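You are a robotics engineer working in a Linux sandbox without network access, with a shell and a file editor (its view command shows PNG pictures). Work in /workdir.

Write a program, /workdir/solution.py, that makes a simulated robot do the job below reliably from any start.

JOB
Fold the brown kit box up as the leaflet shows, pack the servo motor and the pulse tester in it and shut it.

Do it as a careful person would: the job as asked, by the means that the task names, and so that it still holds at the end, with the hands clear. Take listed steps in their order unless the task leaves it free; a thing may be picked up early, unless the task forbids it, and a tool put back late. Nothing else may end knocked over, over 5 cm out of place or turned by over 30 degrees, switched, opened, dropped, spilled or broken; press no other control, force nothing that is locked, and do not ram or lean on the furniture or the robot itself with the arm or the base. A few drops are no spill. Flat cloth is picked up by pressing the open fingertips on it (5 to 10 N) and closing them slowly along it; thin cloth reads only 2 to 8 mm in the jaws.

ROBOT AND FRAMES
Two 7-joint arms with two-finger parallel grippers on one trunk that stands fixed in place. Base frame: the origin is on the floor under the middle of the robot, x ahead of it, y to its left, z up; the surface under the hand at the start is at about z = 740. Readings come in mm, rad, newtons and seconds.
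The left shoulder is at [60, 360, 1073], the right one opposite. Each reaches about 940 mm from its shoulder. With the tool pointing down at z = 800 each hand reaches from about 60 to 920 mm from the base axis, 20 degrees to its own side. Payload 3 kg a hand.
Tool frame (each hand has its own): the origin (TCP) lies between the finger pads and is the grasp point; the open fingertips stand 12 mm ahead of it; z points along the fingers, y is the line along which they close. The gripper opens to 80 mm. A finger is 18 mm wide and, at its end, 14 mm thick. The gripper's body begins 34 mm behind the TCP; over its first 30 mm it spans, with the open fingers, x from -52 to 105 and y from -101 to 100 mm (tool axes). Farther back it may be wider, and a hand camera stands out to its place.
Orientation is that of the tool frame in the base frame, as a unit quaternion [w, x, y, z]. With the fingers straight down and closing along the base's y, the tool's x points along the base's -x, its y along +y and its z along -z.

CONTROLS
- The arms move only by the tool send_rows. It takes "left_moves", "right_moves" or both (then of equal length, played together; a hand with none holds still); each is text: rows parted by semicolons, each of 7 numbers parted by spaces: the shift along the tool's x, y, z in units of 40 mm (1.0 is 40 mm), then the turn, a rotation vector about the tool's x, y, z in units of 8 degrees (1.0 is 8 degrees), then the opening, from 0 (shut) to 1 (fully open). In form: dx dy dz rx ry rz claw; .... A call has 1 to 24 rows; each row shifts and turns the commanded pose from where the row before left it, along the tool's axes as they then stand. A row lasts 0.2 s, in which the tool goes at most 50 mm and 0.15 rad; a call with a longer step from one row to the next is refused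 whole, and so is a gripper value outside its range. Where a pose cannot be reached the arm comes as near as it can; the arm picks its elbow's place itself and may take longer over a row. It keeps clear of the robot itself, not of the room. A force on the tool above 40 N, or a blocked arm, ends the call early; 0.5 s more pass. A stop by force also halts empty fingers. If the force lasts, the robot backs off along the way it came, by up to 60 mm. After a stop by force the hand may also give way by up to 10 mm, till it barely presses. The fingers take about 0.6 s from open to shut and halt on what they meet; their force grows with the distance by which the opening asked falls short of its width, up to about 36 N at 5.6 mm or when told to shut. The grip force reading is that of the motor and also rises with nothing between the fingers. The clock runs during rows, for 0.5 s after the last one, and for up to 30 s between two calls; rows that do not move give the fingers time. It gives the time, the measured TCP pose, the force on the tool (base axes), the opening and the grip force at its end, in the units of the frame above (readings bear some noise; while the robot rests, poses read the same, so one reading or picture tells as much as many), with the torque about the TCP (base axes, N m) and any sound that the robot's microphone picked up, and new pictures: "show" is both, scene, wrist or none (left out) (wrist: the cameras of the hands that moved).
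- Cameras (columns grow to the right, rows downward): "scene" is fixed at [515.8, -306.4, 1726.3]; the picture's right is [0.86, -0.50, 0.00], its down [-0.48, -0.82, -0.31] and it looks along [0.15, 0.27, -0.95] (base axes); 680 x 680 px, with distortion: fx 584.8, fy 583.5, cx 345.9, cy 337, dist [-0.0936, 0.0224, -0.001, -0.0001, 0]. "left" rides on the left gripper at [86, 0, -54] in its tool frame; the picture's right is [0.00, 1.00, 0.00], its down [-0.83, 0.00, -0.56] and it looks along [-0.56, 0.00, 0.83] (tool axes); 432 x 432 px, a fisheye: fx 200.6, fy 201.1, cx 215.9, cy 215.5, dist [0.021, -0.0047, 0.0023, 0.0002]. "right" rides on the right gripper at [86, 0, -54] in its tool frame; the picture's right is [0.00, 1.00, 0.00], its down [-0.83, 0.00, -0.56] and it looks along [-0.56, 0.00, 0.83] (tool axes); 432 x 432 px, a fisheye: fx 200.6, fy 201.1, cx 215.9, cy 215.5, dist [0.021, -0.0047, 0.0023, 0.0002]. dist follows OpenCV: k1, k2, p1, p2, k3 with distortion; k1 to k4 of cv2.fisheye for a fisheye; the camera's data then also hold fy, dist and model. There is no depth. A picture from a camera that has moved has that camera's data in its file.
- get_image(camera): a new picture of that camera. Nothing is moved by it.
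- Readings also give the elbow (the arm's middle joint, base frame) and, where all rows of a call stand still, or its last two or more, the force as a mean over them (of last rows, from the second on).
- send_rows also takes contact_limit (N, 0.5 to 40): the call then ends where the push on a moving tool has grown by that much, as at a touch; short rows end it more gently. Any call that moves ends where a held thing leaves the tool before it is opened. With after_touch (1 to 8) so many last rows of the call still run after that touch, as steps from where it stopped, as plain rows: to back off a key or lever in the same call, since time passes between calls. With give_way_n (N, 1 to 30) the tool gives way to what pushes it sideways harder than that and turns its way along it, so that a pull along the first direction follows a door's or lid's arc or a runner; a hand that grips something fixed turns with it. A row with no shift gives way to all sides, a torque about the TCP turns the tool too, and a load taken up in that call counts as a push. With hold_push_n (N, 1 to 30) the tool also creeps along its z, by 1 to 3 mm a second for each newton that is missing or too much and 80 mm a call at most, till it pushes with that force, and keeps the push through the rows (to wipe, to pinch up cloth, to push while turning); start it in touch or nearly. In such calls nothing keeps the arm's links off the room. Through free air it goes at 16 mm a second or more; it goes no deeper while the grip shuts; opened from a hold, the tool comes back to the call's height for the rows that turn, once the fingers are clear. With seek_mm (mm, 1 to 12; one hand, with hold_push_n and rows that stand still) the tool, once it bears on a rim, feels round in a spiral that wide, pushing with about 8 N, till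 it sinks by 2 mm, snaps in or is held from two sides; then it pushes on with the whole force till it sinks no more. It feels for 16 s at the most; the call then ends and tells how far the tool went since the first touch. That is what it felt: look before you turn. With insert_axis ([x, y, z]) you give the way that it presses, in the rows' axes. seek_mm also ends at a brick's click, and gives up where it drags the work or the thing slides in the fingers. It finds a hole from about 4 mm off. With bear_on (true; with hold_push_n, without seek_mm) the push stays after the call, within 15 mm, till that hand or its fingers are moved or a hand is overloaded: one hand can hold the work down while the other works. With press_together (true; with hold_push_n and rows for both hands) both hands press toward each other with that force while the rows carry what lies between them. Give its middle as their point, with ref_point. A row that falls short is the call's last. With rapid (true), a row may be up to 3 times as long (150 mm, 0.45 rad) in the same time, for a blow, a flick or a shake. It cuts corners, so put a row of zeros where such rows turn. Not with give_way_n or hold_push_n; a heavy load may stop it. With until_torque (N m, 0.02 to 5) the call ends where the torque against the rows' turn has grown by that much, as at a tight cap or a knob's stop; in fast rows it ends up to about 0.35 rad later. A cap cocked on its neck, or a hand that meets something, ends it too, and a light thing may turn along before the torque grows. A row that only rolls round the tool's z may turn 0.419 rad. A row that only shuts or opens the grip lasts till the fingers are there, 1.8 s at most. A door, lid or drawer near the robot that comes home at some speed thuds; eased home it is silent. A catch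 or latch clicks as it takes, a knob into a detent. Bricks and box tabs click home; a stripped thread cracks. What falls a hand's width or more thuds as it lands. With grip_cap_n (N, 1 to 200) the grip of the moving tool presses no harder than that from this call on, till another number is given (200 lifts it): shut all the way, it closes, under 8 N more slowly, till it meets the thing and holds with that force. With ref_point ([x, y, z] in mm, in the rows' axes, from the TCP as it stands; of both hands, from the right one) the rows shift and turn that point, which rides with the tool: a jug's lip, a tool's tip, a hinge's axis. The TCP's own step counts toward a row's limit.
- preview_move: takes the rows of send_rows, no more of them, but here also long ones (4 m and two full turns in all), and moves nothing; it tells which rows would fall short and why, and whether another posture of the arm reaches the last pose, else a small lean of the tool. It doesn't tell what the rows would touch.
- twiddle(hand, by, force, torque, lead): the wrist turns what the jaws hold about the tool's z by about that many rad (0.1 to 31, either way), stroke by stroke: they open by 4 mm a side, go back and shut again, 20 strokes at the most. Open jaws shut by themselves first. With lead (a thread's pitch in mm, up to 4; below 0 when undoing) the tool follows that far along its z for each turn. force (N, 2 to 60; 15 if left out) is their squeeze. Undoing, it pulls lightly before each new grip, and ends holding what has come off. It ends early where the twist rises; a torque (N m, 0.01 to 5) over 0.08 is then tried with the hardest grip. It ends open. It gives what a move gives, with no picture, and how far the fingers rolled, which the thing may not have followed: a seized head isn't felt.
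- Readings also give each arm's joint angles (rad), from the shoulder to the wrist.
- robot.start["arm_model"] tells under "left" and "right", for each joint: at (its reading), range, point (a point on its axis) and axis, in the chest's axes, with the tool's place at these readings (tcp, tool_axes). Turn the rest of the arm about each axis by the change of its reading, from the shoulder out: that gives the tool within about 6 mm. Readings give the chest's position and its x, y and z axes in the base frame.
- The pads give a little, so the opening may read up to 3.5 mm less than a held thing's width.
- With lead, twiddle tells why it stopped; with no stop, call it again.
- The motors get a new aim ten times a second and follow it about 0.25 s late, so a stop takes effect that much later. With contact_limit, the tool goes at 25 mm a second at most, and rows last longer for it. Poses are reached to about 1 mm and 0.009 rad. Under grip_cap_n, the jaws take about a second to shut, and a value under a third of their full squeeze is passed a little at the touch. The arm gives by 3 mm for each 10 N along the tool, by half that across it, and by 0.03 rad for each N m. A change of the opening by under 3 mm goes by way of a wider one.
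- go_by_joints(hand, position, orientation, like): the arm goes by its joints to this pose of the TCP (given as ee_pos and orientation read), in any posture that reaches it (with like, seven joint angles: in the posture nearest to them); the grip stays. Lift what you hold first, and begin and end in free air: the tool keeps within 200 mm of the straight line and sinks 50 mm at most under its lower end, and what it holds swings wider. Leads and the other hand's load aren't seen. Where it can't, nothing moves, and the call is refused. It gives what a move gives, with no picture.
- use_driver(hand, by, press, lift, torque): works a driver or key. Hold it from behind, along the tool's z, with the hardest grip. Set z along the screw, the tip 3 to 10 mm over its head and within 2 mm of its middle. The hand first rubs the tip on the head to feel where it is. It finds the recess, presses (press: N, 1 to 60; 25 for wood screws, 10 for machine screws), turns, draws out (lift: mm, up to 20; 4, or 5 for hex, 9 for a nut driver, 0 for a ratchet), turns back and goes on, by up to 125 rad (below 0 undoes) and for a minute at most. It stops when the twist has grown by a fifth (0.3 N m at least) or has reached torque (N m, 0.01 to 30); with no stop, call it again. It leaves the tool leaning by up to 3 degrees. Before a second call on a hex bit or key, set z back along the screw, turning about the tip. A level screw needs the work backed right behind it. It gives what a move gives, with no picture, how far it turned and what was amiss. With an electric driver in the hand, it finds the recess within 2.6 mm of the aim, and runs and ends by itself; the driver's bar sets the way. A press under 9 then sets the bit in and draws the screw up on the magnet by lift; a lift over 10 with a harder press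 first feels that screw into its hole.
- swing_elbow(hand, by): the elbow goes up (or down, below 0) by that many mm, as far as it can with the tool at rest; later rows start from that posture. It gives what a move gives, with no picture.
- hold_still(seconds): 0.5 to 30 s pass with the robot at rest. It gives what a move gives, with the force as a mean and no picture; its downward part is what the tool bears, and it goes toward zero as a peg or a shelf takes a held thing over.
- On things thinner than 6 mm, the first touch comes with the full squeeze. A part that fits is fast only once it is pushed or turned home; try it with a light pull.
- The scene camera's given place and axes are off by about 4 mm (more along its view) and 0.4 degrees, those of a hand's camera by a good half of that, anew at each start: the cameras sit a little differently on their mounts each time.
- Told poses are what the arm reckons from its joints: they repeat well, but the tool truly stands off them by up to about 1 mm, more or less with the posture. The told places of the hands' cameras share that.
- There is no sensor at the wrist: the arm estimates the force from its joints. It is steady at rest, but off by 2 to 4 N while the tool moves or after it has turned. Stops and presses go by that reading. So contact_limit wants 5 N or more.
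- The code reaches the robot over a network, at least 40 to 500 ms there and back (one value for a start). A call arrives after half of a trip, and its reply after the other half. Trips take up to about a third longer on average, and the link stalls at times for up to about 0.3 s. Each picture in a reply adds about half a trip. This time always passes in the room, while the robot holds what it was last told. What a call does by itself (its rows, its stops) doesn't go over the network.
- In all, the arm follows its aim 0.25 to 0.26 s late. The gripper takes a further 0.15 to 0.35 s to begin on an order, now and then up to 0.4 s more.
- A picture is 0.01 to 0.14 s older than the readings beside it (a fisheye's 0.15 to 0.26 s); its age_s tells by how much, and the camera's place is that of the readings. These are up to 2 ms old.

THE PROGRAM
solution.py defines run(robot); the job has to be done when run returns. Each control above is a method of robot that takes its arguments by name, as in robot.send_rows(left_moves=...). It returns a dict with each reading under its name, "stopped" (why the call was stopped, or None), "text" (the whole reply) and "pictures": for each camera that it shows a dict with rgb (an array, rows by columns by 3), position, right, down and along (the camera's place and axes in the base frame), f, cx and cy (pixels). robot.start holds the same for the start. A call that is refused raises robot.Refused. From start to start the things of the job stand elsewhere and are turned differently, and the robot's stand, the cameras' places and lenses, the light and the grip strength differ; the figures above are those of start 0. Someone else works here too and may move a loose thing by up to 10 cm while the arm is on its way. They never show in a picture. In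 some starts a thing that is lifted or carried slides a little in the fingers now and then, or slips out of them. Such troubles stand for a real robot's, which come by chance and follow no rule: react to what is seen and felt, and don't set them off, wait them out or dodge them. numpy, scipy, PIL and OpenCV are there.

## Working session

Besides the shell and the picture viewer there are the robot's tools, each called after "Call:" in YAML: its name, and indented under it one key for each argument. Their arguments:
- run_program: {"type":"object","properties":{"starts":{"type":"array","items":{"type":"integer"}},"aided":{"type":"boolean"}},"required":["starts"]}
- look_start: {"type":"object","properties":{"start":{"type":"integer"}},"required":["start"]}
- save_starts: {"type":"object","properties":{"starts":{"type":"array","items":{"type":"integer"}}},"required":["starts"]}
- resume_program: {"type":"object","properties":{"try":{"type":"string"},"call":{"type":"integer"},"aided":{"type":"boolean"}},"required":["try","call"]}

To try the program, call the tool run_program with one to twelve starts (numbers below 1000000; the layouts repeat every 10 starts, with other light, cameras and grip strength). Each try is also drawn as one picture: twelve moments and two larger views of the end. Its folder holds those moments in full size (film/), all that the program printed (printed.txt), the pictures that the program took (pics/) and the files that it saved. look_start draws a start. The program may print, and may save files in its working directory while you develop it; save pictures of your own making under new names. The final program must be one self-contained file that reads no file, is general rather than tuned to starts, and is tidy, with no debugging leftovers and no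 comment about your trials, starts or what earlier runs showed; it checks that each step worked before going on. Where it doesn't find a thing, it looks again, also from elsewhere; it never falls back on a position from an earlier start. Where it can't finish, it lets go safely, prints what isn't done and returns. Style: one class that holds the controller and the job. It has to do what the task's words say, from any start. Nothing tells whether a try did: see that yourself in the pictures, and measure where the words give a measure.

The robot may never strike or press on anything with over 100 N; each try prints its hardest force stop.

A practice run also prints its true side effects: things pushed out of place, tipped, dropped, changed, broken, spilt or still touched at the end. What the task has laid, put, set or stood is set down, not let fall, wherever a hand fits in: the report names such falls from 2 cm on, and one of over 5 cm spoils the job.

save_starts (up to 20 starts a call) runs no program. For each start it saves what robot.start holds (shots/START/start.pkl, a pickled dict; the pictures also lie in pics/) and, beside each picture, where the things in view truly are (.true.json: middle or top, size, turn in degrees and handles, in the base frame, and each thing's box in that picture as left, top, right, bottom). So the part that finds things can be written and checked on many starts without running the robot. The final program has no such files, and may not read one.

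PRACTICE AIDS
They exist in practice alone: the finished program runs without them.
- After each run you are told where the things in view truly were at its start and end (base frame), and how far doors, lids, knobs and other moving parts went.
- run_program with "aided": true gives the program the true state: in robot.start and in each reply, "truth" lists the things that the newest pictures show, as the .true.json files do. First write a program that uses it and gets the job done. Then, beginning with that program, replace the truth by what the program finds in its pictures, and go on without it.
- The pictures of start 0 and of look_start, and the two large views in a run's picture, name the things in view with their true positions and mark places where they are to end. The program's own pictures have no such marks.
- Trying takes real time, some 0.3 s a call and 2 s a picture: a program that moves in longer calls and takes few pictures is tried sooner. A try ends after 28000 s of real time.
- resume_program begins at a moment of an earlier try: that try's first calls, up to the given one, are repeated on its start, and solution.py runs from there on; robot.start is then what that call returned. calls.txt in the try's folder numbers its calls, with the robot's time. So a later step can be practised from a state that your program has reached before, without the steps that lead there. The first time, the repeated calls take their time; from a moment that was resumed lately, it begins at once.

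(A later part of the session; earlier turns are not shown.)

```bash
cd /workdir; ls; cat lib.py; cat job.py
```

```text
__pycache__
cam.py
edge0.py
geo0.py
job.py
kin.py
lib.py
pics
runs
sheet.py
shots
solution.py
start0
v
import numpy as np, time, json
from scipy.spatial.transform import Rotation as Rot
np.set_printoptions(precision=1,suppress=True,linewidth=200)
def unit(v):
    v=np.asarray(v,float); return v/np.linalg.norm(v)
def rot(axis,deg): return Rot.from_rotvec(unit(axis)*np.radians(deg)).as_matrix()
def q2R(q): return Rot.from_quat([q[1],q[2],q[3],q[0]]).as_matrix()
def R2q(R):
    q=Rot.from_matrix(R).as_quat(); return [float(q[3]),float(q[0]),float(q[1]),float(q[2])]
X,Y,Z=np.eye(3)
DOWN=np.diag([-1.,1,-1])
class Ctl:
    def __init__(s,robot):
        s.r=robot; s.last=robot.start; s.n=0
        s.cmd={h:s.meas(h) for h in('left','right')}
        s.grip={h:min(1,s.last[h+'_opening']/80) for h in('left','right')}
        s.T={}; s.shown={}; s.moved=('left','right'); s.note(s.last)
    def note(s,rep):
        for t in rep.get('truth',[]) or []: s.T[t['name'].replace('brown kit box','').strip() or 'box']=t
    def meas(s,h): return np.array(s.last[h+'_ee_pos'],float),q2R(s.last[h+'_orientation'])
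    def rows(s,h,path):
        p,R=s.cmd[h]; out=[]
        for p1,R1,g in path:
            d=R.T@(p1-p)/40; w=np.degrees(Rot.from_matrix(R.T@R1).as_rotvec())/8
            out.append(' '.join('%.5f'%a for a in[*d,*w,g])); p,R=p1,R1
        return ';'.join(out)
    def send(s,paths,show='none',**k):
        n=max(len(p) for p in paths.values()); s.moved=tuple(paths)
        paths={h:list(p)+[p[-1]]*(n-len(p)) for h,p in paths.items()}
        for i in range(0,n,24):
            a={h+'_moves':s.rows(h,p[i:i+24]) for h,p in paths.items()}
            s.last=s.r.send_rows(**a,show=show if i+24>=n else 'none',**k); s.n+=1
            s.note(s.last)
            for h,p in paths.items():
                e=p[i:i+24][-1]; s.cmd[h]=(e[0],e[1]); s.grip[h]=e[2]
            extra=[l for l in s.last['text'].split('\n') if not l.startswith(('time_s','left_','right_','chest','left joints','right joints','truth'))]
            if extra: print('   TEXT',' | '.join(extra)[:400])
            if 'out of reach' in s.last['text']:
                s.st('SHORT'); s.ang(); raise SystemExit
            if s.last['stopped']:
                print('STOP',s.last['stopped'])
                for h in s.cmd: s.cmd[h]=s.meas(h)
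                if 'held thing' in s.last['stopped']:
                    import re
                    j=i+int(re.search(r'row (\d+)',s.last['stopped']).group(1))
                    if j<n: return s.send({h:s.line(h,[p[j]],20)+p[j+1:] for h,p in paths.items()},show,**k)
                elif 'contact_limit' not in k: s.st('stop'); s.ang(); raise SystemExit
                break
        s.save()
        return s.last
    def save(s):
        import pickle
        with open('state.pkl','ab') as f: pickle.dump((s.last['time_s'],s.cmd,s.grip),f)
    def restore(s,run):
        import pickle,glob
        with open(glob.glob('/workdir/runs/%03d_*/state.pkl'%run)[0],'rb') as f:
            while True:
                try: t,cmd,grip=pickle.load(f)
                except EOFError: break
                if t<=s.last['time_s']+0.01: s.cmd,s.grip=cmd,grip
        s.save()
    def line(s,h,wps,step=40,turn=7.5):
        p,R=s.cmd[h]; g=s.grip[h]; out=[]
        for w in wps:
            p1=np.array(w[0],float) if w[0] is not None else p; R1=w[1] if len(w)>1 and w[1] is not None else R; g=w[2] if len(w)>2 else g
            rv=Rot.from_matrix(R.T@R1).as_rotvec()
            n=int(max(1,np.ceil(np.linalg.norm(p1-p)/step),np.ceil(np.degrees(np.linalg.norm(rv))/turn)))
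            out+=[(p+(p1-p)*i/n,R@Rot.from_rotvec(rv*i/n).as_matrix(),g) for i in range(1,n+1)]
            p,R=p1,R1
        return out
    def go(s,h,*wps,step=40,turn=7.5,**k): return s.send({h:s.line(h,wps,step,turn)},**k)
    def st(s,tag=''):
        o=f"[{s.n} t={s.last['time_s']}] {tag}"
        for h in s.moved:
            p,R=s.meas(h); e=np.degrees(np.linalg.norm(Rot.from_matrix(R.T@s.cmd[h][1]).as_rotvec()))
            o+=f" | {h[0]} p{p} e{np.linalg.norm(p-s.cmd[h][0]):.1f} {e:.1f}d F{np.array(s.last[h+'_wrist_force'])} o{s.last[h+'_opening']:.0f} q{' '.join('%.1f'%a for a in s.last[h+'_joint angles'])}"
        print(o)
    def pic(s,c='scene'):
        r=s.r.get_image(camera=c); s.n+=1; s.note(r); return r
    def ang(s,tag=''):
        b=s.T['box']
        ab=lambda n:''.join(w[0] for w in n.split()).replace('r','N',n.startswith('right')).replace('l','F',n.startswith('left'))
        print('   ',tag,b['centre'],b['yaw'],b['tilt'],' '.join(f"{ab(n)}={t['now']}" for n,t in sorted(s.T.items()) if 'now' in t and abs(t['now']-s.shown.get(n,0))>1))
        for n,t in s.T.items():
            if 'now' in t and abs(t['now']-s.shown.get(n,0))>1: s.shown[n]=t['now']
class Frame:
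    def __init__(s,x,y,yaw,z=740.): s.o=np.array([x,y,z],float); s.R=rot(Z,yaw); s.yaw=yaw
    def p(s,*a): return s.o+s.R@np.array(a if len(a)==3 else a[0],float)
    def pose(s,pt,R,tp=(0,0,12),g=None):
        """tool point tp at box point pt, tool orientation R in box axes"""
        Rw=s.R@R; r=(s.p(pt)-Rw@np.array(tp,float),Rw)
        return r if g is None else r+(g,)
    def inv(s,P): return s.R.T@(np.asarray(P,float)-s.o)
def yawR(a): return rot(Z,a)@DOWN
def true_frame(c):
    T=c.T; o=np.array(T['box']['centre'])
    return Frame(o[0],o[1],(T['box']['yaw'])%360-180)
def quiet():
    import sys
    sys.stdout=open('log.txt','w',buffering=1)
from lib import *
SH={'left':np.array([60,360.,0]),'right':np.array([60,-360.,0])}
RL,RR=yawR(-90),yawR(90)
E=35.
def ang2(d): return np.cos(np.radians(d)),np.sin(np.radians(d))
class Job(Ctl):
    edge=545.
    def frame(s):
        T=s.T; o=np.array(T['box']['centre']); yaw=T['box']['yaw']%360-180
        if 'lid flap' in T and all(abs(T[n]['now'])<3 for n in('back wall','lid') if n in T) and s.fresh('lid flap'):
            d=o-np.array(T['lid flap']['pivot']); yaw=np.degrees(np.arctan2(-d[0],d[1]))
        s.B=Frame(o[0],o[1],yaw); return s.B
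    def fresh(s,n): return any(t['name'].endswith(n) for t in s.last.get('truth',[]))
    def both(s,l,r,step=40,turn=7.5,**k):
        a=s.line('left',l,step,turn); b=s.line('right',r,step,turn)
        return s.send({'left':a,'right':b},**k)
    def above(s,h,w,z=None,g=None):
        """waypoints: up, over, down to 25 above w"""
        p,R=s.cmd[h]; g=w[2] if len(w)>2 else s.grip[h]
        z=z or 740+125
        return [((p[0],p[1],max(p[2],z)) if p[2]<z else p,R,s.grip[h]),((w[0][0],w[0][1],max(z,w[0][2])),w[1],g)]
    def pressed(s,h,w,N):
        rad=w[0]-SH[h]; rad[2]=0
        return (w[0]-N*(0.5*Z+0.2*unit(rad)),)+tuple(w[1:])
    def up(s,w,dz): return (w[0]+Z*dz,)+tuple(w[1:])
    def cage(s,G):
        B=s.frame()
        def L(F,gap,z): return F.pose((0,186.4+9+gap,z),RL,(0,0,12.2),0)
        def Rr(F,gap,z): return F.pose((0,-337-9-gap,z),RR,(0,0,12.2),0)
        s.both(s.above('left',L(B,8,0))+[L(B,8,15)],s.above('right',Rr(B,8,0))+[Rr(B,8,15)])
        s.both([L(B,8,0.3),L(B,-1.5,0.3)],[Rr(B,8,0.3),Rr(B,-1.5,0.3)],step=4); s.st('caged'); s.ang()
        n=int(max(np.linalg.norm(L(B,0,0)[0]-L(G,0,0)[0]),np.linalg.norm(Rr(B,0,0)[0]-Rr(G,0,0)[0]))/15)+2
        Fs=[Frame(*(B.o[:2]+(G.o-B.o)[:2]*t),B.yaw+(G.yaw-B.yaw)*t) for t in (1-np.cos(np.linspace(0,np.pi,n+1)[1:]))/2]
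        s.send({'left':[L(F,-1.5,.3) for F in Fs],'right':[Rr(F,-1.5,.3) for F in Fs]}); s.st('moved'); s.ang()
        s.both([L(G,8,.3),L(G,10,30),L(G,10,110)],[Rr(G,8,.3),Rr(G,10,30),Rr(G,10,110)],show='both'); s.st('let go'); s.ang()
    def scoop_pose(s,hinge,e,L,R0,th,phi,sd,g=80,push=0,T=np.eye(3)):
        """pad of the outer finger under the panel's free edge; th: elevation of the panel"""
        hinge=np.array(hinge,float); e=np.array(e,float); ax=np.cross(Z,e)
        R=rot(ax,phi)@R0; sg=np.sign((R0@Y)@e)
        c,si=ang2(th); tip=hinge+L*(c*e+si*Z)+1.5*(si*e-c*Z)
        c2,s2=ang2(max(th,90-phi)); pt=tip-sd*(c2*e+s2*Z)+push*(-s2*e+c2*Z)
        if th>180-phi: pt=pt+Z*0
        return s.B.pose(pt,R,(0,sg*g/2,12.2),g/80)
    def rocker(s,uc,v,gam,N,dz=0,lean=0):
        Rg=rot(Y,-gam); o=np.array([-s.E,0,0.])
        pt=o+Rg@(np.array([uc,v,3+dz])-o)
        return s.pressed('left',s.B.pose(pt,Rg@rot(X,-lean)@RL,(9*(lean>0),0,12.2),1),N)
    def tilt_hinge(s,u,v,gam):
        o=np.array([-s.E,0,0.]); return o+rot(Y,-gam)@(np.array([u,v,1.5])-o)
    def far(s,uh,L,uc,vh,vs,top,name,lean=0,gam=9,phi=18):
        B=s.frame(); s.E=B.o[0]-s.edge
        RS=rot(X,lean)@RR
        def sp(g,th,sd,push,phi=phi): return s.scoop_pose(s.tilt_hinge(uh,vs,g),X,L,RS,th,phi,sd,push=push)
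        sd=(s.tilt_hinge(uh+L,vs,gam)[2]-1.5-14*ang2(phi)[1]-2.5-9*ang2(lean)[1])/ang2(phi)[0]
        w=s.rocker(uc,vh,0,0,6,lean); w2=sp(gam,gam,sd,-12)
        s.both(s.above('left',w)+[w],s.above('right',w2)+[s.up(w2,10)])
        s.both([s.rocker(uc,vh,0,0,0,lean),s.rocker(uc,vh,0,10,0,lean)]+[s.rocker(uc,vh,g,10,0,lean) for g in np.linspace(0,gam,4)[1:]],[w2],step=5,show='both'); s.st('tilted'); s.ang()
        s.go('right',sp(gam,gam,sd,3),step=5); s.st('touch'); s.ang()
        ts=np.linspace(0,1,6)[1:]
        s.send({'left':[s.rocker(uc,vh,gam*(1-t),10+12*t,0,lean) for t in ts],'right':[sp(gam*(1-t),gam+(34-gam)*t,sd+(14-sd)*t,4) for t in ts]},show='both'); s.st('flat'); s.ang()
        return lambda th,ph=None: sp(0,th,14 if th<60 else 12,2,ph or phi)
    def sweep(s,h,f,a,b,hold=0,**k):
        s.send({h:[f(t) for t in np.linspace(a,b,int(abs(b-a)/9)+2)[1:]]+[f(b)]*int(hold*5)},**k); s.st(f'swept {b}'); s.ang()
    def hold(s,h,u,v,R,g,N=22):
        w=s.B.pose((u,v,3),R,(0,0,12.2),g/80)
        return s.above(h,w)+[s.up(w,8)],[w,s.pressed(h,w,N)]
    def near(s,uh,L,vs,holdw,phi=25,lean=0):
        RS=rot(X,lean)@RR
        def sp(th,ph=phi,push=2): return s.scoop_pose((-uh,vs,1.5),-X,L,RS,th,ph,14 if th<60 else 12,push=push)
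        w=sp(0,push=-8)
        s.both(holdw[0],s.above('right',w)+[s.up(w,30)])
        s.both(holdw[1],[s.up(w,15),w],step=8); s.st('ready'); s.bear('left'); s.ang()
        return sp
    def ear(s,h,su,sv,gap=20):
        """su: sign of u of the side, sv: sign of v of the ear"""
        R=RL if h=='left' else RR
        def P(a,n,g,z=20):
            # a along the flat ear, n = inner finger's pad, inward of the wall
            return s.B.pose((su*(81.5-(n-g/2)),sv*(83+a),z),R,(0,0,12.2),g/80)
        w=P(35,-42,44)
        s.go(h,*s.above(h,w,z=740+90),w)
        s.go(h,P(34,0,44),P(26,18,44),P(12,27,44),P(-20,27,44),P(-20,gap-1.5,gap),P(-20,gap-1.5,gap),P(-20,gap-1.5,gap),step=12); s.st('pinched'); s.ang()
        s.go(h,P(-20,27,44),P(-20,27,44),P(-5,29,44,30),P(10,29,44,75),step=20); s.st('ear'); s.ang()
    def front_pose(s,th,phi=25,push=2,u=-58):
        """x face of the left hand's far finger under the inner wall"""
        R=rot(X,-phi)@RL
        if th<=100: hinge=np.array([u,86.5,1.5]); L=101.5; el=th
        else: hinge=np.array([u,84,50.]); L=52; el=th+10*(180-th)/80
        c,si=ang2(el); tip=hinge+L*(c*Y+si*Z)+1.5*(si*Y-c*Z)
        c2,s2=ang2(max(el,90-phi)); pt=tip-15*(c2*Y+s2*Z)+push*(-s2*Y+c2*Z)
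        return s.B.pose(pt,R,(-9,47,12.2),1)

    def park(s,h,dv=110,z=125):
        """straight up clear of the box, then away along the box"""
        p,R=s.cmd[h]; sg=1 if h=='left' else -1; d=s.B.R@Y*sg
        z1=max(p[2],740+72)
        return [((p[0],p[1],z1),R,s.grip[h]),(np.array([p[0],p[1],max(z1,740+z)])+d*dv,R,s.grip[h])]
    def arrive(s,h,w,dv=70,z=125):
        """turn to w's orientation off to the hand's own side, then come in over w"""
        sg=1 if h=='left' else -1; d=s.B.R@Y*sg; g=w[2] if len(w)>2 else s.grip[h]
        q=np.array([w[0][0],w[0][1],max(740+z,w[0][2])])
        return [(q+d*dv,w[1],g),(np.array([q[0],q[1],max(740+85,w[0][2])]),w[1],g)]
    def hold(s,h,u,v,R,g,N=22):
        w=s.B.pose((u,v,3),R,(0,0,12.2),g/80)
        return s.arrive(h,w)+[s.up(w,8)],[w,s.pressed(h,w,N)]
    def near(s,uh,L,vs,holdw,phi=25,lean=0):
        RS=rot(X,lean)@RR
        def sp(th,ph=phi,push=2): return s.scoop_pose((-uh,vs,1.5),-X,L,RS,th,ph,14 if th<60 else 12,push=push)
        w=sp(0,push=-8)
        s.both(s.park('left'),s.park('right'))
        s.both(holdw[0],s.arrive('right',w)+[s.up(w,30)])
        s.both(holdw[1],[s.up(w,15),w],step=8); s.st('ready'); s.bear('left'); s.ang()
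        return sp

    def sunk(s,h,w,dz):
        rad=w[0]-SH[h]; rad[2]=0
        return (w[0]-dz*(Z+0.3*unit(rad)),)+tuple(w[1:])
    def hold(s,h,u,v,R,g):
        w=s.B.pose((u,v,3),R,(0,0,12.2),g/80)
        return s.arrive(h,w)+[s.up(w,8)],[s.up(w,2),s.sunk(h,w,1),s.sunk(h,w,4)]
    def bear(s,h,N=22):
        for _ in range(3):
            F=s.last[h+'_wrist_force'][2]
            if abs(F-N)<4: return
            give=np.clip((s.meas(h)[0][2]-s.cmd[h][0][2])/max(F,1),0.25,0.5)
            s.go(h,s.sunk(h,s.cmd[h],np.clip((N-F)*give,-5,6)),step=3); s.st('bear')
    def ear(s,h,su,sv,gap=20,lam=18):
        a=sv*Y; n=-su*X; o=np.array([su*83.5,sv*83,13.])
        def P(pa,pn,psi,g,dz=0):
            """leading lower edge of the inner finger, middle at (pa, pn)"""
            c,si=ang2(psi); d=c*a+si*n; t=-si*a+c*n
            cl,sl=ang2(lam); zt=-cl*Z+sl*t; xt=-cl*t-sl*Z; yt=np.cross(zt,xt)
            return s.B.pose(o+pa*a+pn*n+dz*Z,np.column_stack([xt,yt,zt]),(-9,np.sign(yt@d)*(g/2+7),12.2),g/80)
        def arc(b):
            c,si=ang2(b); return P(44*c+1.5*si,44*si-1.5*c,max(b,8),50)
        w=P(44,-22,8,50)
        s.go(h,*s.park(h,30,90),*s.arrive(h,w,30,100),s.up(w,20),w)
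        s.send({h:s.line(h,[arc(0)],12)+[arc(b) for b in np.linspace(0,90,12)[1:]]}); s.st('90'); s.ang()
        s.go(h,P(-29,36,90,42),*[P(-29,gap+7.5,90,gap)]*3,step=12); s.st('pinched'); s.ang()
        s.go(h,P(-29,36,90,44),P(-29,36,90,44),P(0,42,90,50,4),P(10,42,90,50,60),step=20); s.st('ear'); s.ang()
    def elbow(s,h,z=1170):
        by=z-s.last[h+'_elbow'][2]
        if by<-25:
            s.last=s.r.swing_elbow(hand=h,by=float(by)); s.n+=1; s.moved=(h,); s.note(s.last); s.st('elbow'); print('   ',s.last[h+'_elbow']); s.save()
    def roll_pose(s,el,u=40,g=None,dv=0):
        tau=np.interp(el,[215,262],[20,0]); R=rot(X,-tau)@yawR(0)
        c,si=ang2(el); out=np.array([0,si,-c]); d=np.array([0,c,si])
        h3=np.array([u,np.interp(el,[100,190],[83,79.5])+dv,np.interp(el,[100,190],[55,49.5])])
        if el<160: return s.B.pose(h3+np.interp(el,[100,160],[32,40])*d+1.0*out,R,(0,-22-14,12.2),44/80)
        pt=h3+np.interp(el,[160,220],[26,30])*d+1.0*out
        w=np.clip((90.5-pt[1])/ang2(tau)[0],0,44)
        if el>=270: pt[1]=78; w=10
        return s.B.pose(pt,R,(0,-w/2,12.2),w/80 if g is None else g)
    edge=539.
    def drag(s,G,u=0):
        B=s.frame()
        P=lambda F,z,g: F.pose((u,83,z),yawR(0),(0,0,12.2),g/80)
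        s.go('left',P(B,75,40),P(B,22,40),step=25); s.go('left',*[P(B,22,0)]*3,grip_cap_n=200); s.st('pinch'); s.ang()
        s.go('left',P(G,22,0),step=15,turn=2); s.st('dragged'); s.ang()
        s.go('left',*[P(G,22,40)]*3,P(G,80,40),step=25); s.ang()
    def rocker(s,uc,v,gam,sink,dz=0):
        Rg=rot(Y,-gam); o=np.array([-s.E,0,0.])
        pt=o+Rg@(np.array([uc,v,3+dz])-o)
        return s.sunk('left',s.B.pose(pt,Rg@RL,(0,0,12.2),1),sink)
    def far(s,uh,L,uc,vh,vs,lean=0,gam=9,phi=18):
        B=s.frame(); s.E=B.o[0]-s.edge
        RS=rot(X,lean)@RR
        def sp(g,th,sd,push,phi=phi): return s.scoop_pose(s.tilt_hinge(uh,vs,g),X,L,RS,th,phi,sd,push=push)
        sd=(s.tilt_hinge(uh+L,vs,gam)[2]-1.5-14*ang2(phi)[1]-2.5-9*ang2(lean)[1])/ang2(phi)[0]
        w=s.rocker(uc,vh,0,0,6); w2=sp(gam,gam,sd,-12)
        s.both(s.park('left',30),s.park('right',30))
        s.both(s.arrive('left',w)+[w],s.arrive('right',w2)+[s.up(w2,10)])
        s.both([s.rocker(uc,vh,0,0),s.rocker(uc,vh,0,4)]+[s.rocker(uc,vh,g,4) for g in np.linspace(0,gam,4)[1:]],[w2],step=5); s.st('tilted'); s.ang()
        s.go('right',sp(gam,gam,sd,3),step=5); s.st('touch'); s.ang()
        ts=np.linspace(0,1,6)[1:]
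        s.send({'left':[s.rocker(uc,vh,gam*(1-t),4+4*t) for t in ts],'right':[sp(gam*(1-t),gam+(38-gam)*t,sd+(12-sd)*t,4) for t in ts]}); s.st('flat'); s.bear('left',25); s.ang()
        return lambda th,ph=None: sp(0,th,12 if th<60 else 10,2,ph or phi)
    def flap_pose(s,th,phi=25,push=2,u=-53,sd=12):
        R=rot(X,phi)@RR
        c,si=ang2(th); e=-Y; tip=np.array([u,-297.5,1.5])+39.5*(c*e+si*Z)+1.5*(si*e-c*Z)
        c2,s2=ang2(max(th,90-phi)); pt=tip-sd*(c2*e+s2*Z)+push*(-s2*e+c2*Z)
        return s.B.pose(pt,R,(-9,-47,12.2),1)
```

```bash
cd /workdir; cat solution.py; cat kin.py; cat cam.py; cat edge0.py; cat sheet.py; ls runs
```

```text
import sys
sys.path.insert(0,'/workdir')
from job import *
def run(robot):
    quiet()
    c=Job(robot); c.restore(24); c.cmd['right']=c.meas('right'); c.frame()
    f=c.far(77,39.5,-23,-153,-258,lean=15)
    c.sweep('right',f,38,120)
    c.sweep('right',lambda t:f(t,np.interp(t,[120,175],[18,6])),120,175,hold=2,show='both')
    c.sweep('right',lambda t:f(t,np.interp(t,[120,175],[18,6])),175,85)
    c.frame()
    f=c.near(77,39.5,-262,c.hold('left',12,-160,RL,40),lean=15)
    c.sweep('right',f,0,120)
    c.sweep('right',lambda t:f(t,np.interp(t,[120,175],[25,6])),120,175,hold=2,show='both')
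    c.sweep('right',lambda t:f(t,np.interp(t,[120,175],[25,6])),175,85)
    c.frame()
    w=c.flap_pose(0,push=-10)
    c.go('right',*c.park('right',60),*c.arrive('right',w,10),c.up(w,30)); c.go('right',w,step=10); c.st('ready'); c.ang()
    c.sweep('right',c.flap_pose,0,100,show='both')
    c.sweep('right',c.flap_pose,100,45,show='both')
import numpy as np, pickle
from lib import *
ST=pickle.load(open('/workdir/shots/0/start.pkl','rb'))
class Arm:
    def __init__(s,h):
        m=ST['arm_model'][h]; s.q0=np.array(m['at']); s.lim=np.array(m['range']); s.P=np.array(m['point'])+[0,0,1073]
        s.A=np.array([unit(a) for a in m['axis']]); s.tcp=np.array(m['tcp'])+[0,0,1073]; s.Rt=np.array(m['tool_axes']).T
    def fk(s,q):
        R=np.eye(3); t=np.zeros(3); P=[];A=[]
        for i in range(7):
            P.append(R@s.P[i]+t); A.append(R@s.A[i])
            Ri=Rot.from_rotvec(A[-1]*(q[i]-s.q0[i])).as_matrix()
            R=Ri@R; t=Ri@(t-P[-1])+P[-1]
        return R@s.tcp+t,R@s.Rt,np.array(P),np.array(A)
    def ik(s,p,R,q=None,n=150):
        q=s.q0.copy() if q is None else q.copy()
        for _ in range(n):
            p1,R1,P,A=s.fk(q)
            e=np.r_[(p-p1)/300,Rot.from_matrix(R@R1.T).as_rotvec()]
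            if np.linalg.norm(e)<1e-4: break
            J=np.vstack([np.cross(A,p1-P).T/300,A.T])
            d=J.T@np.linalg.solve(J@J.T+1e-3*np.eye(6),e); d*=min(1,0.2/np.abs(d).max())
            q=np.clip(q+d,s.lim[:,0],s.lim[:,1])
        return q,np.linalg.norm(e[:3])*300,np.degrees(np.linalg.norm(e[3:]))
if __name__=='__main__':
    np.set_printoptions(precision=2)
    r=Arm('right'); l=Arm('left')
    for xe in(545,596):
        B=Frame(xe+35,-110,0)
        for phi in(10,15,20,25):
            p,R=B.pose((129,-55,5),rot(Y,phi)@yawR(90),(0,-40,12))
            print(xe,phi,'far side',*r.ik(p,R))
        for v in(55,-147,-180):
            print(xe,'left',v,*l.ik(*B.pose((-25,v,0),yawR(-90))))
        print(xe,'left lean',*l.ik(*B.pose((-25,-160,0),rot(X,-15)@yawR(-90))))
import numpy as np, cv2, json
def project(cam,P):
    P=np.asarray(P,float); sh=P.shape[:-1]; P=P.reshape(-1,3)-np.asarray(cam['position'])
    x=P@np.asarray(cam['right']); y=P@np.asarray(cam['down']); z=P@np.asarray(cam['along'])
    d=np.asarray(cam['dist'])
    if cam['model']=='fisheye':
        r=np.hypot(x,y)+1e-9; th=np.arctan2(r,z); t2=th*th
        td=th*(1+d[0]*t2+d[1]*t2**2+d[2]*t2**3+d[3]*t2**4)
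        a=x*td/r; b=y*td/r
    else:
        a=x/z; b=y/z; r2=a*a+b*b; k=1+d[0]*r2+d[1]*r2**2+d[4]*r2**3
        a,b=a*k+2*d[2]*a*b+d[3]*(r2+2*a*a), b*k+d[2]*(r2+2*b*b)+2*d[3]*a*b
    return np.stack([cam['f']*a+cam['cx'],cam['fy']*b+cam['cy']],-1).reshape(sh+(2,))
def rectify(cam,img,c,yaw,ur,vr,z,s):
    # picture: columns = -v (front on left), rows = -u (far side on top)
    u=np.arange(ur[1],ur[0],-1/s); v=np.arange(vr[1],vr[0],-1/s)
    U,V=np.meshgrid(u,v,indexing='ij')
    P=np.stack([c[0]+np.cos(yaw)*U-np.sin(yaw)*V,c[1]+np.sin(yaw)*U+np.cos(yaw)*V,np.full(U.shape,z)],-1)
    q=project(cam,P).astype(np.float32)
    return cv2.remap(img,q[...,0],q[...,1],cv2.INTER_CUBIC)
import pickle, numpy as np, cv2, json, glob
from cam import *
ims=[]
for s in range(10):
    st=pickle.load(open(f'shots/{s}/start.pkl','rb'))
    T=json.load(open(glob.glob(f'shots/{s}/pics/*scene*.true.json')[0]))
    out=[]
    for n,c in st['pictures'].items():
        xs=np.arange(450,700,1.); ys=np.arange(-700,500,20.)
        Xg,Yg=np.meshgrid(xs,ys); P=np.stack([Xg,Yg,np.full(Xg.shape,740.)],-1)
        q=project(c,P).astype(np.float32)
        im=cv2.remap(c['rgb'],q[...,0],q[...,1],cv2.INTER_LINEAR).astype(float)
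        g=(im[...,1]>im[...,0]*1.12)&(im[...,1]>im[...,2]*0.9)&(im[...,1]>30)
        pts=[(xs[np.argmax(np.convolve(r,np.ones(8),'valid')>=8)],y) for r,y in zip(g,ys) if (np.convolve(r,np.ones(8),'valid')>=8).any()]
        pts=np.array(pts)
        best=(0,)
        for i in range(len(pts)):
            for j in range(i+5,len(pts)):
                k=(pts[j,0]-pts[i,0])/(pts[j,1]-pts[i,1]); b=pts[i,0]-k*pts[i,1]
                m=np.abs(pts[:,0]-k*pts[:,1]-b)<1.5
                if abs(k)<.2 and m.sum()>best[0]: best=(m.sum(),*np.polyfit(pts[m,1],pts[m,0],1))
        out.append(f'{n}: n={best[0]} x0={best[2]:.0f} ang={-np.degrees(best[1]):.1f}' if best[0] else n+' none')
    print(s,out,st['chest position'],[ (t['name'],t['centre']) for t in (T if isinstance(T,list) else T['things']) if t['name']=='brown kit box'])
import sys, cv2, numpy as np, glob, os
# sheet.py run cols size pattern...
run=sorted(glob.glob(f'/workdir/runs/{int(sys.argv[1]):03d}_*'))[0]; cols=int(sys.argv[2]); size=int(sys.argv[3])
fs=[]
for p in sys.argv[4:]: fs+=sorted(glob.glob(f'{run}/{p}.png' if '/' in p else f'{run}/pics/{p}.png'))
ims=[]
for f in fs:
    im=cv2.imread(f); im=cv2.resize(im,(size,size),interpolation=cv2.INTER_AREA if size<im.shape[0] else cv2.INTER_CUBIC)
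    cv2.putText(im,os.path.basename(f)[:-4],(3,16),0,0.55,(0,255,255),1); ims.append(im)
while len(ims)%cols: ims.append(np.zeros_like(ims[0]))
cv2.imwrite('/workdir/v/s.png',np.vstack([np.hstack(ims[i:i+cols]) for i in range(0,len(ims),cols)]))
002_start0
003_start0
004_start0
005_start0
006_start0
007_start0
008_start0
009_start0
010_start0
011_start0
012_start0
013_start0
014_start0
015_start0
016_start0
017_start0
018_start0
019_start0
020_start0
021_start0
022_start0
023_start0
024_start0
025_start0
```

```bash
cd /workdir; ls runs/025_start0 runs/025_start0/pics runs/025_start0/film; cat runs/025_start0/log.txt | tail -30; cat shots/0/pics/*scene*.true.json
```

```text
runs/025_start0:
calls.txt
film
film.png
log.txt
pics
printed.txt
solution.py
state.pkl

runs/025_start0/film:
00_188s.png
01_199s.png
02_199s.png
03_209s.png
04_222s.png
05_234s.png
06_234s.png
07_244s.png
08_255s.png
09_258s.png
10_258s.png
11_259s.png

runs/025_start0/pics:
131_right.json
131_right.png
131_scene.json
131_scene.png
140_right.json
140_right.png
140_scene.json
140_scene.png
144_right.json
144_right.png
144_scene.json
144_scene.png
145_right.json
145_right.png
145_scene.json
145_scene.png
[3 t=209.3] tilted | l p[ 548.4 -178.3  756.9] e4.3 0.4d F[3.4 1.6 7. ] o80 q0.3 1.2 0.8 1.4 -1.1 0.9 -0.2 | r p[ 660.3 -286.7  770.2] e1.3 0.4d F[ 2.3 -1.1  0.6] o80 q-0.9 1.3 1.2 1.7 -0.9 1.2 -1.0
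     [572.0, -26.0, 747.0] -180.0 9 fw=89.5 iw=97.3 Fbe=79.6 Fs=88.9 Nbe=79.6 Ns=88.9 wt=81.7
[4 t=210.9] touch | r p[ 647.2 -288.3  774.1] e1.6 0.6d F[ 6.3 -4.3 -0.8] o80 q-0.9 1.3 1.2 1.7 -1.0 1.2 -1.0
     [574.0, -26.0, 747.0] 179.0 9 Flw=1.5
[5 t=212.8] flat | l p[ 549.7 -179.7  756.3] e9.4 1.3d F[-1.6  3.5 16.2] o80 q0.3 1.2 0.8 1.3 -1.0 1.0 -0.3 | r p[ 641.7 -289.   777.4] e2.3 0.7d F[10.1 -5.8 -4.5] o80 q-0.9 1.3 1.2 1.7 -1.0 1.2 -1.0
[6 t=214.3] bear | l p[ 549.7 -179.5  755.6] e13.3 1.4d F[-1.3  2.5 22.6] o80 q0.3 1.2 0.8 1.3 -1.0 1.0 -0.3
     [576.0, -26.0, 742.0] 178.0 1 Flw=32.2 l=1.3
[7 t=217.2] swept 120 | r p[ 603.3 -288.5  791.1] e2.6 0.7d F[ 9.7 -4.3 -1.9] o80 q-1.0 1.3 1.2 1.9 -1.0 1.2 -0.9
     [578.0, -27.0, 742.0] 178.0 1 Flw=108.6
[8 t=221.6] swept 175 | r p[ 582.7 -286.7  763.6] e4.2 0.7d F[ 1.6 -2.7  7.5] o80 q-1.1 1.3 1.1 2.1 -1.2 0.9 -0.8
     [578.0, -27.0, 742.0] 178.0 0 Flw=172.0 l=0.2
[9 t=225.1] swept 85 | r p[ 617.7 -287.2  795. ] e1.0 0.4d F[ 3.1 -2.2 -0.5] o80 q-1.0 1.3 1.2 1.9 -0.9 1.2 -0.9
     [578.0, -27.0, 742.0] 178.0 0 Flw=97.6
[12 t=232.4] ready | l p[ 583.8 -186.9  755.2] e4.2 0.1d F[1.3 2.  6.7] o40 q0.3 1.3 0.8 1.1 -0.9 1.1 -0.5 | r p[ 480.6 -288.8  751.1] e0.6 0.1d F[ 1.6 -2.3 -1.2] o80 q-1.5 1.3 1.0 2.5 -2.3 0.7 -0.2
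[13 t=234.1] bear | l p[ 583.8 -186.9  755.1] e10.3 0.3d F[ 0.2  3.8 16. ] o40 q0.3 1.3 0.8 1.1 -0.9 1.1 -0.5
[14 t=235.5] bear | l p[ 583.8 -186.9  755. ] e13.3 0.4d F[ 0.9  3.7 20.7] o40 q0.3 1.3 0.8 1.1 -0.9 1.1 -0.5
     [577.0, -26.0, 742.0] 178.0 0 
[15 t=239.3] swept 120 | r p[ 534.3 -290.9  794.2] e2.2 0.4d F[-2.1 -3.9  1.6] o80 q-1.4 1.3 1.2 2.5 -2.1 0.7 -0.3
     [576.0, -26.0, 742.0] 178.0 0 Nlw=119.0
[16 t=243.6] swept 175 | r p[ 555.9 -291.3  764. ] e4.7 0.4d F[ 1.3 -3.6 10.7] o80 q-1.3 1.3 1.1 2.3 -1.5 0.8 -0.6
     [576.0, -26.0, 742.0] 178.0 0 Nlw=172.0
[17 t=247.2] swept 85 | r p[ 519.5 -290.7  796.5] e0.7 0.2d F[ 0.9 -3.2 -0.5] o80 q-1.4 1.2 1.1 2.5 -2.1 0.6 -0.3
     [576.0, -26.0, 742.0] 178.0 0 Nlw=98.1
[19 t=252.1] ready | r p[ 465.6 -377.7  731.2] e1.3 0.3d F[ 2.6 -0.6 -0.3] o80 q-1.6 1.2 1.0 2.5 -1.3 0.7 -1.0
     [576.0, -26.0, 742.0] 178.0 0 
[20 t=255.5] swept 100 | r p[ 467.4 -329.7  776.4] e1.2 0.2d F[ 3.3 -5.7 -0.6] o80 q-1.6 1.2 1.1 2.5 -1.3 0.7 -0.9
     [577.0, -26.0, 742.0] 178.0 0 lf=100.5
[21 t=258.2] swept 45 | r p[ 466.4 -356.3  765.2] e0.8 0.2d F[ 3.8 -0.3 -1.3] o80 q-1.6 1.2 1.1 2.5 -1.3 0.7 -1.0
     [577.0, -26.0, 742.0] 178.0 0 lf=51.4
{"time_s": 0.0, "things": [{"name": "brown kit box", "centre": [680.0, -113.0, 741.0], "size": [163.0, 173.0, 3.0], "yaw": 177.0, "tilt": 0, "foot_top_z": [740.0, 743.0], "box": [309, 317, 440, 431]}, {"name": "servo motor", "centre": [675.0, 140.0, 750.0], "size": [54.0, 42.0, 20.0], "yaw": 103.0, "tilt": 0, "foot_top_z": [740.0, 760.0], "box": [287, 249, 316, 278]}, {"name": "brown kit box inside", "top": [680.0, -115.0, 743.0], "size": [136.0, 136.0], "yaw": 177.0}, {"name": "pulse tester", "centre": [881.0, 118.0, 750.0], "size": [64.0, 40.0, 21.0], "yaw": -160.0, "tilt": 0, "foot_top_z": [740.0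, 761.0], "box": [383, 205, 420, 243]}, {"name": "brown kit box right back ear", "centre": [569.0, -218.0, 741.0], "handles": [[573.0, -239.0, 741.0]], "moves": "turns", "axis": [-1.0, 0.04, 0.0], "pivot": [570.0, -191.0, 741.0], "now": 0.0, "shut_open": [90.0, 0.0]}, {"name": "brown kit box right lid wing", "centre": [574.0, -328.0, 741.0], "handles": [[561.0, -338.0, 741.0]], "moves": "turns", "axis": [0.04, 1.0, 0.0], "pivot": [593.0, -326.0, 741.0], "now": 0.0, "shut_open": [90.0, 0.0]}, {"name": "brown kit box lid", "centre": [670.0, -329.0, 741.0], "moves": "turns", "axis": [-1.0, 0.04, 0.0], "pivot": [674.0, -247.0, 741.0], "now": 0.0, "shut_open": [90.0, 0.0], "box": [402, 426, 504, 562]}, {"name": "brown kit box back wall", "centre": [675.0, -224.0, 741.0], "moves": "turns", "axis": [-1.0, 0.04, 0.0], "pivot": [676.0, -199.0, 741.0], "now": -0.0, "shut_open": [90.0, 0.0], "box": [382, 401, 455, 454]}, {"name": "brown kit box right side", "centre": [574.0, -108.0, 741.0], "moves": "turns", "axis": [0.04, 1.0, 0.0], "pivot": [598.0, -109.0, 741.0], "now": 0.0, "shut_open": [90.0, 0.0], "box": [286, 360, 345, 427]}, {"name": "brown kit box lid flap", "centre": [666.0, -430.0, 741.0], "handles": [[665.0, -442.0, 741.0]], "moves": "turns", "axis": [-1.0, 0.04, 0.0], "pivot": [666.0, -410.0, 741.0], "now": 0.0, "shut_open": [90.0, 0.0], "box": [424, 515, 508, 579]}, {"name": "brown kit box left lid wing", "centre": [765.0, -336.0, 741.0], "handles": [[778.0, -348.0, 741.0]], "moves": "turns", "axis": [-0.04, -1.0, 0.0], "pivot": [747.0, -332.0, 741.0], "now": 0.0, "shut_open": [90.0, 0.0], "box": [454, 428, 517, 511]}, {"name": "brown kit box left back ear", "centre": [780.0, -228.0, 741.0], "handles": [[770.0, -248.0, 741.0]], "moves": "turns", "axis": [-1.0, 0.04, 0.0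], "pivot": [782.0, -201.0, 741.0], "now": 0.0, "shut_open": [90.0, 0.0], "box": [441, 387, 474, 427]}, {"name": "clogged carbon filter", "centre": [660.0, 310.0, 754.0], "size": [120.0, 120.0, 29.0], "yaw": -99.0, "tilt": 0, "foot_top_z": [740.0, 769.0], "box": [212, 165, 292, 238]}, {"name": "brown kit box right front ear", "centre": [579.0, 4.0, 741.0], "handles": [[584.0, 27.0, 741.0]], "moves": "turns", "axis": [1.0, -0.04, 0.0], "pivot": [577.0, -25.0, 741.0], "now": -0.0, "shut_open": [90.0, 0.0], "box": [276, 332, 309, 372]}, {"name": "brown kit box left side", "centre": [785.0, -118.0, 741.0], "moves": "turns", "axis": [-0.04, -1.0, 0.0], "pivot": [761.0, -116.0, 741.0], "now": 0.0, "shut_open": [90.0, 0.0], "box": [392, 307, 463, 399]}, {"name": "brown kit box front wall", "centre": [685.0, -2.0, 741.0], "moves": "turns", "axis": [1.0, -0.04, 0.0], "pivot": [683.0, -26.0, 741.0], "now": -0.0, "shut_open": [90.0, 0.0], "box": [296, 295, 390, 358]}]}
```

View /workdir/start0/pics/000_scene.png

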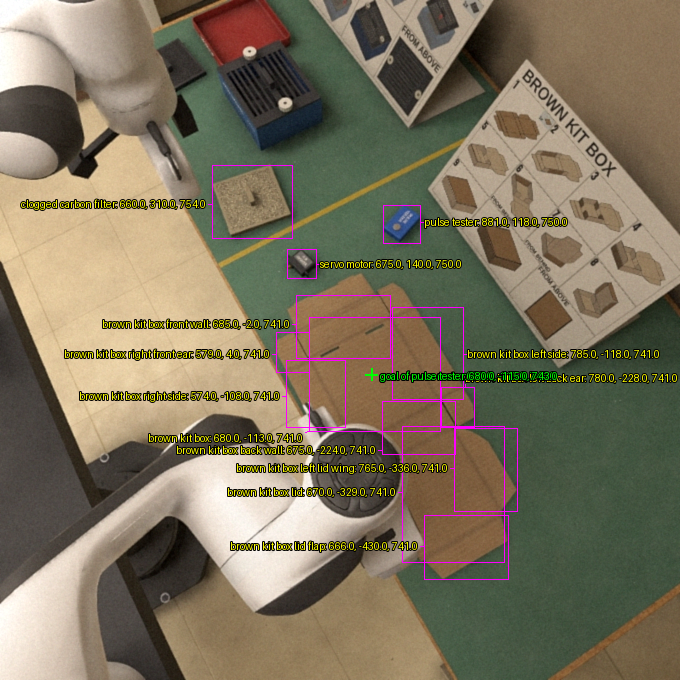

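```bash
cd /workdir; python3 - <<'E'
import cv2,numpy as np
a=cv2.imread('runs/025_start0/film/11_259s.png'); print(a.shape)
b=cv2.imread('runs/025_start0/pics/145_scene.png'); c=cv2.resize(cv2.imread('runs/025_start0/pics/145_right.png'),(680,680))
cv2.imwrite('v/s.png',np.hstack([b,c]))
E
ls v pics
```

```text
(400, 640, 3)
pics:

v:
all.png
leaf2.png
leaf9.png
rect.png
s.png
w.png
```

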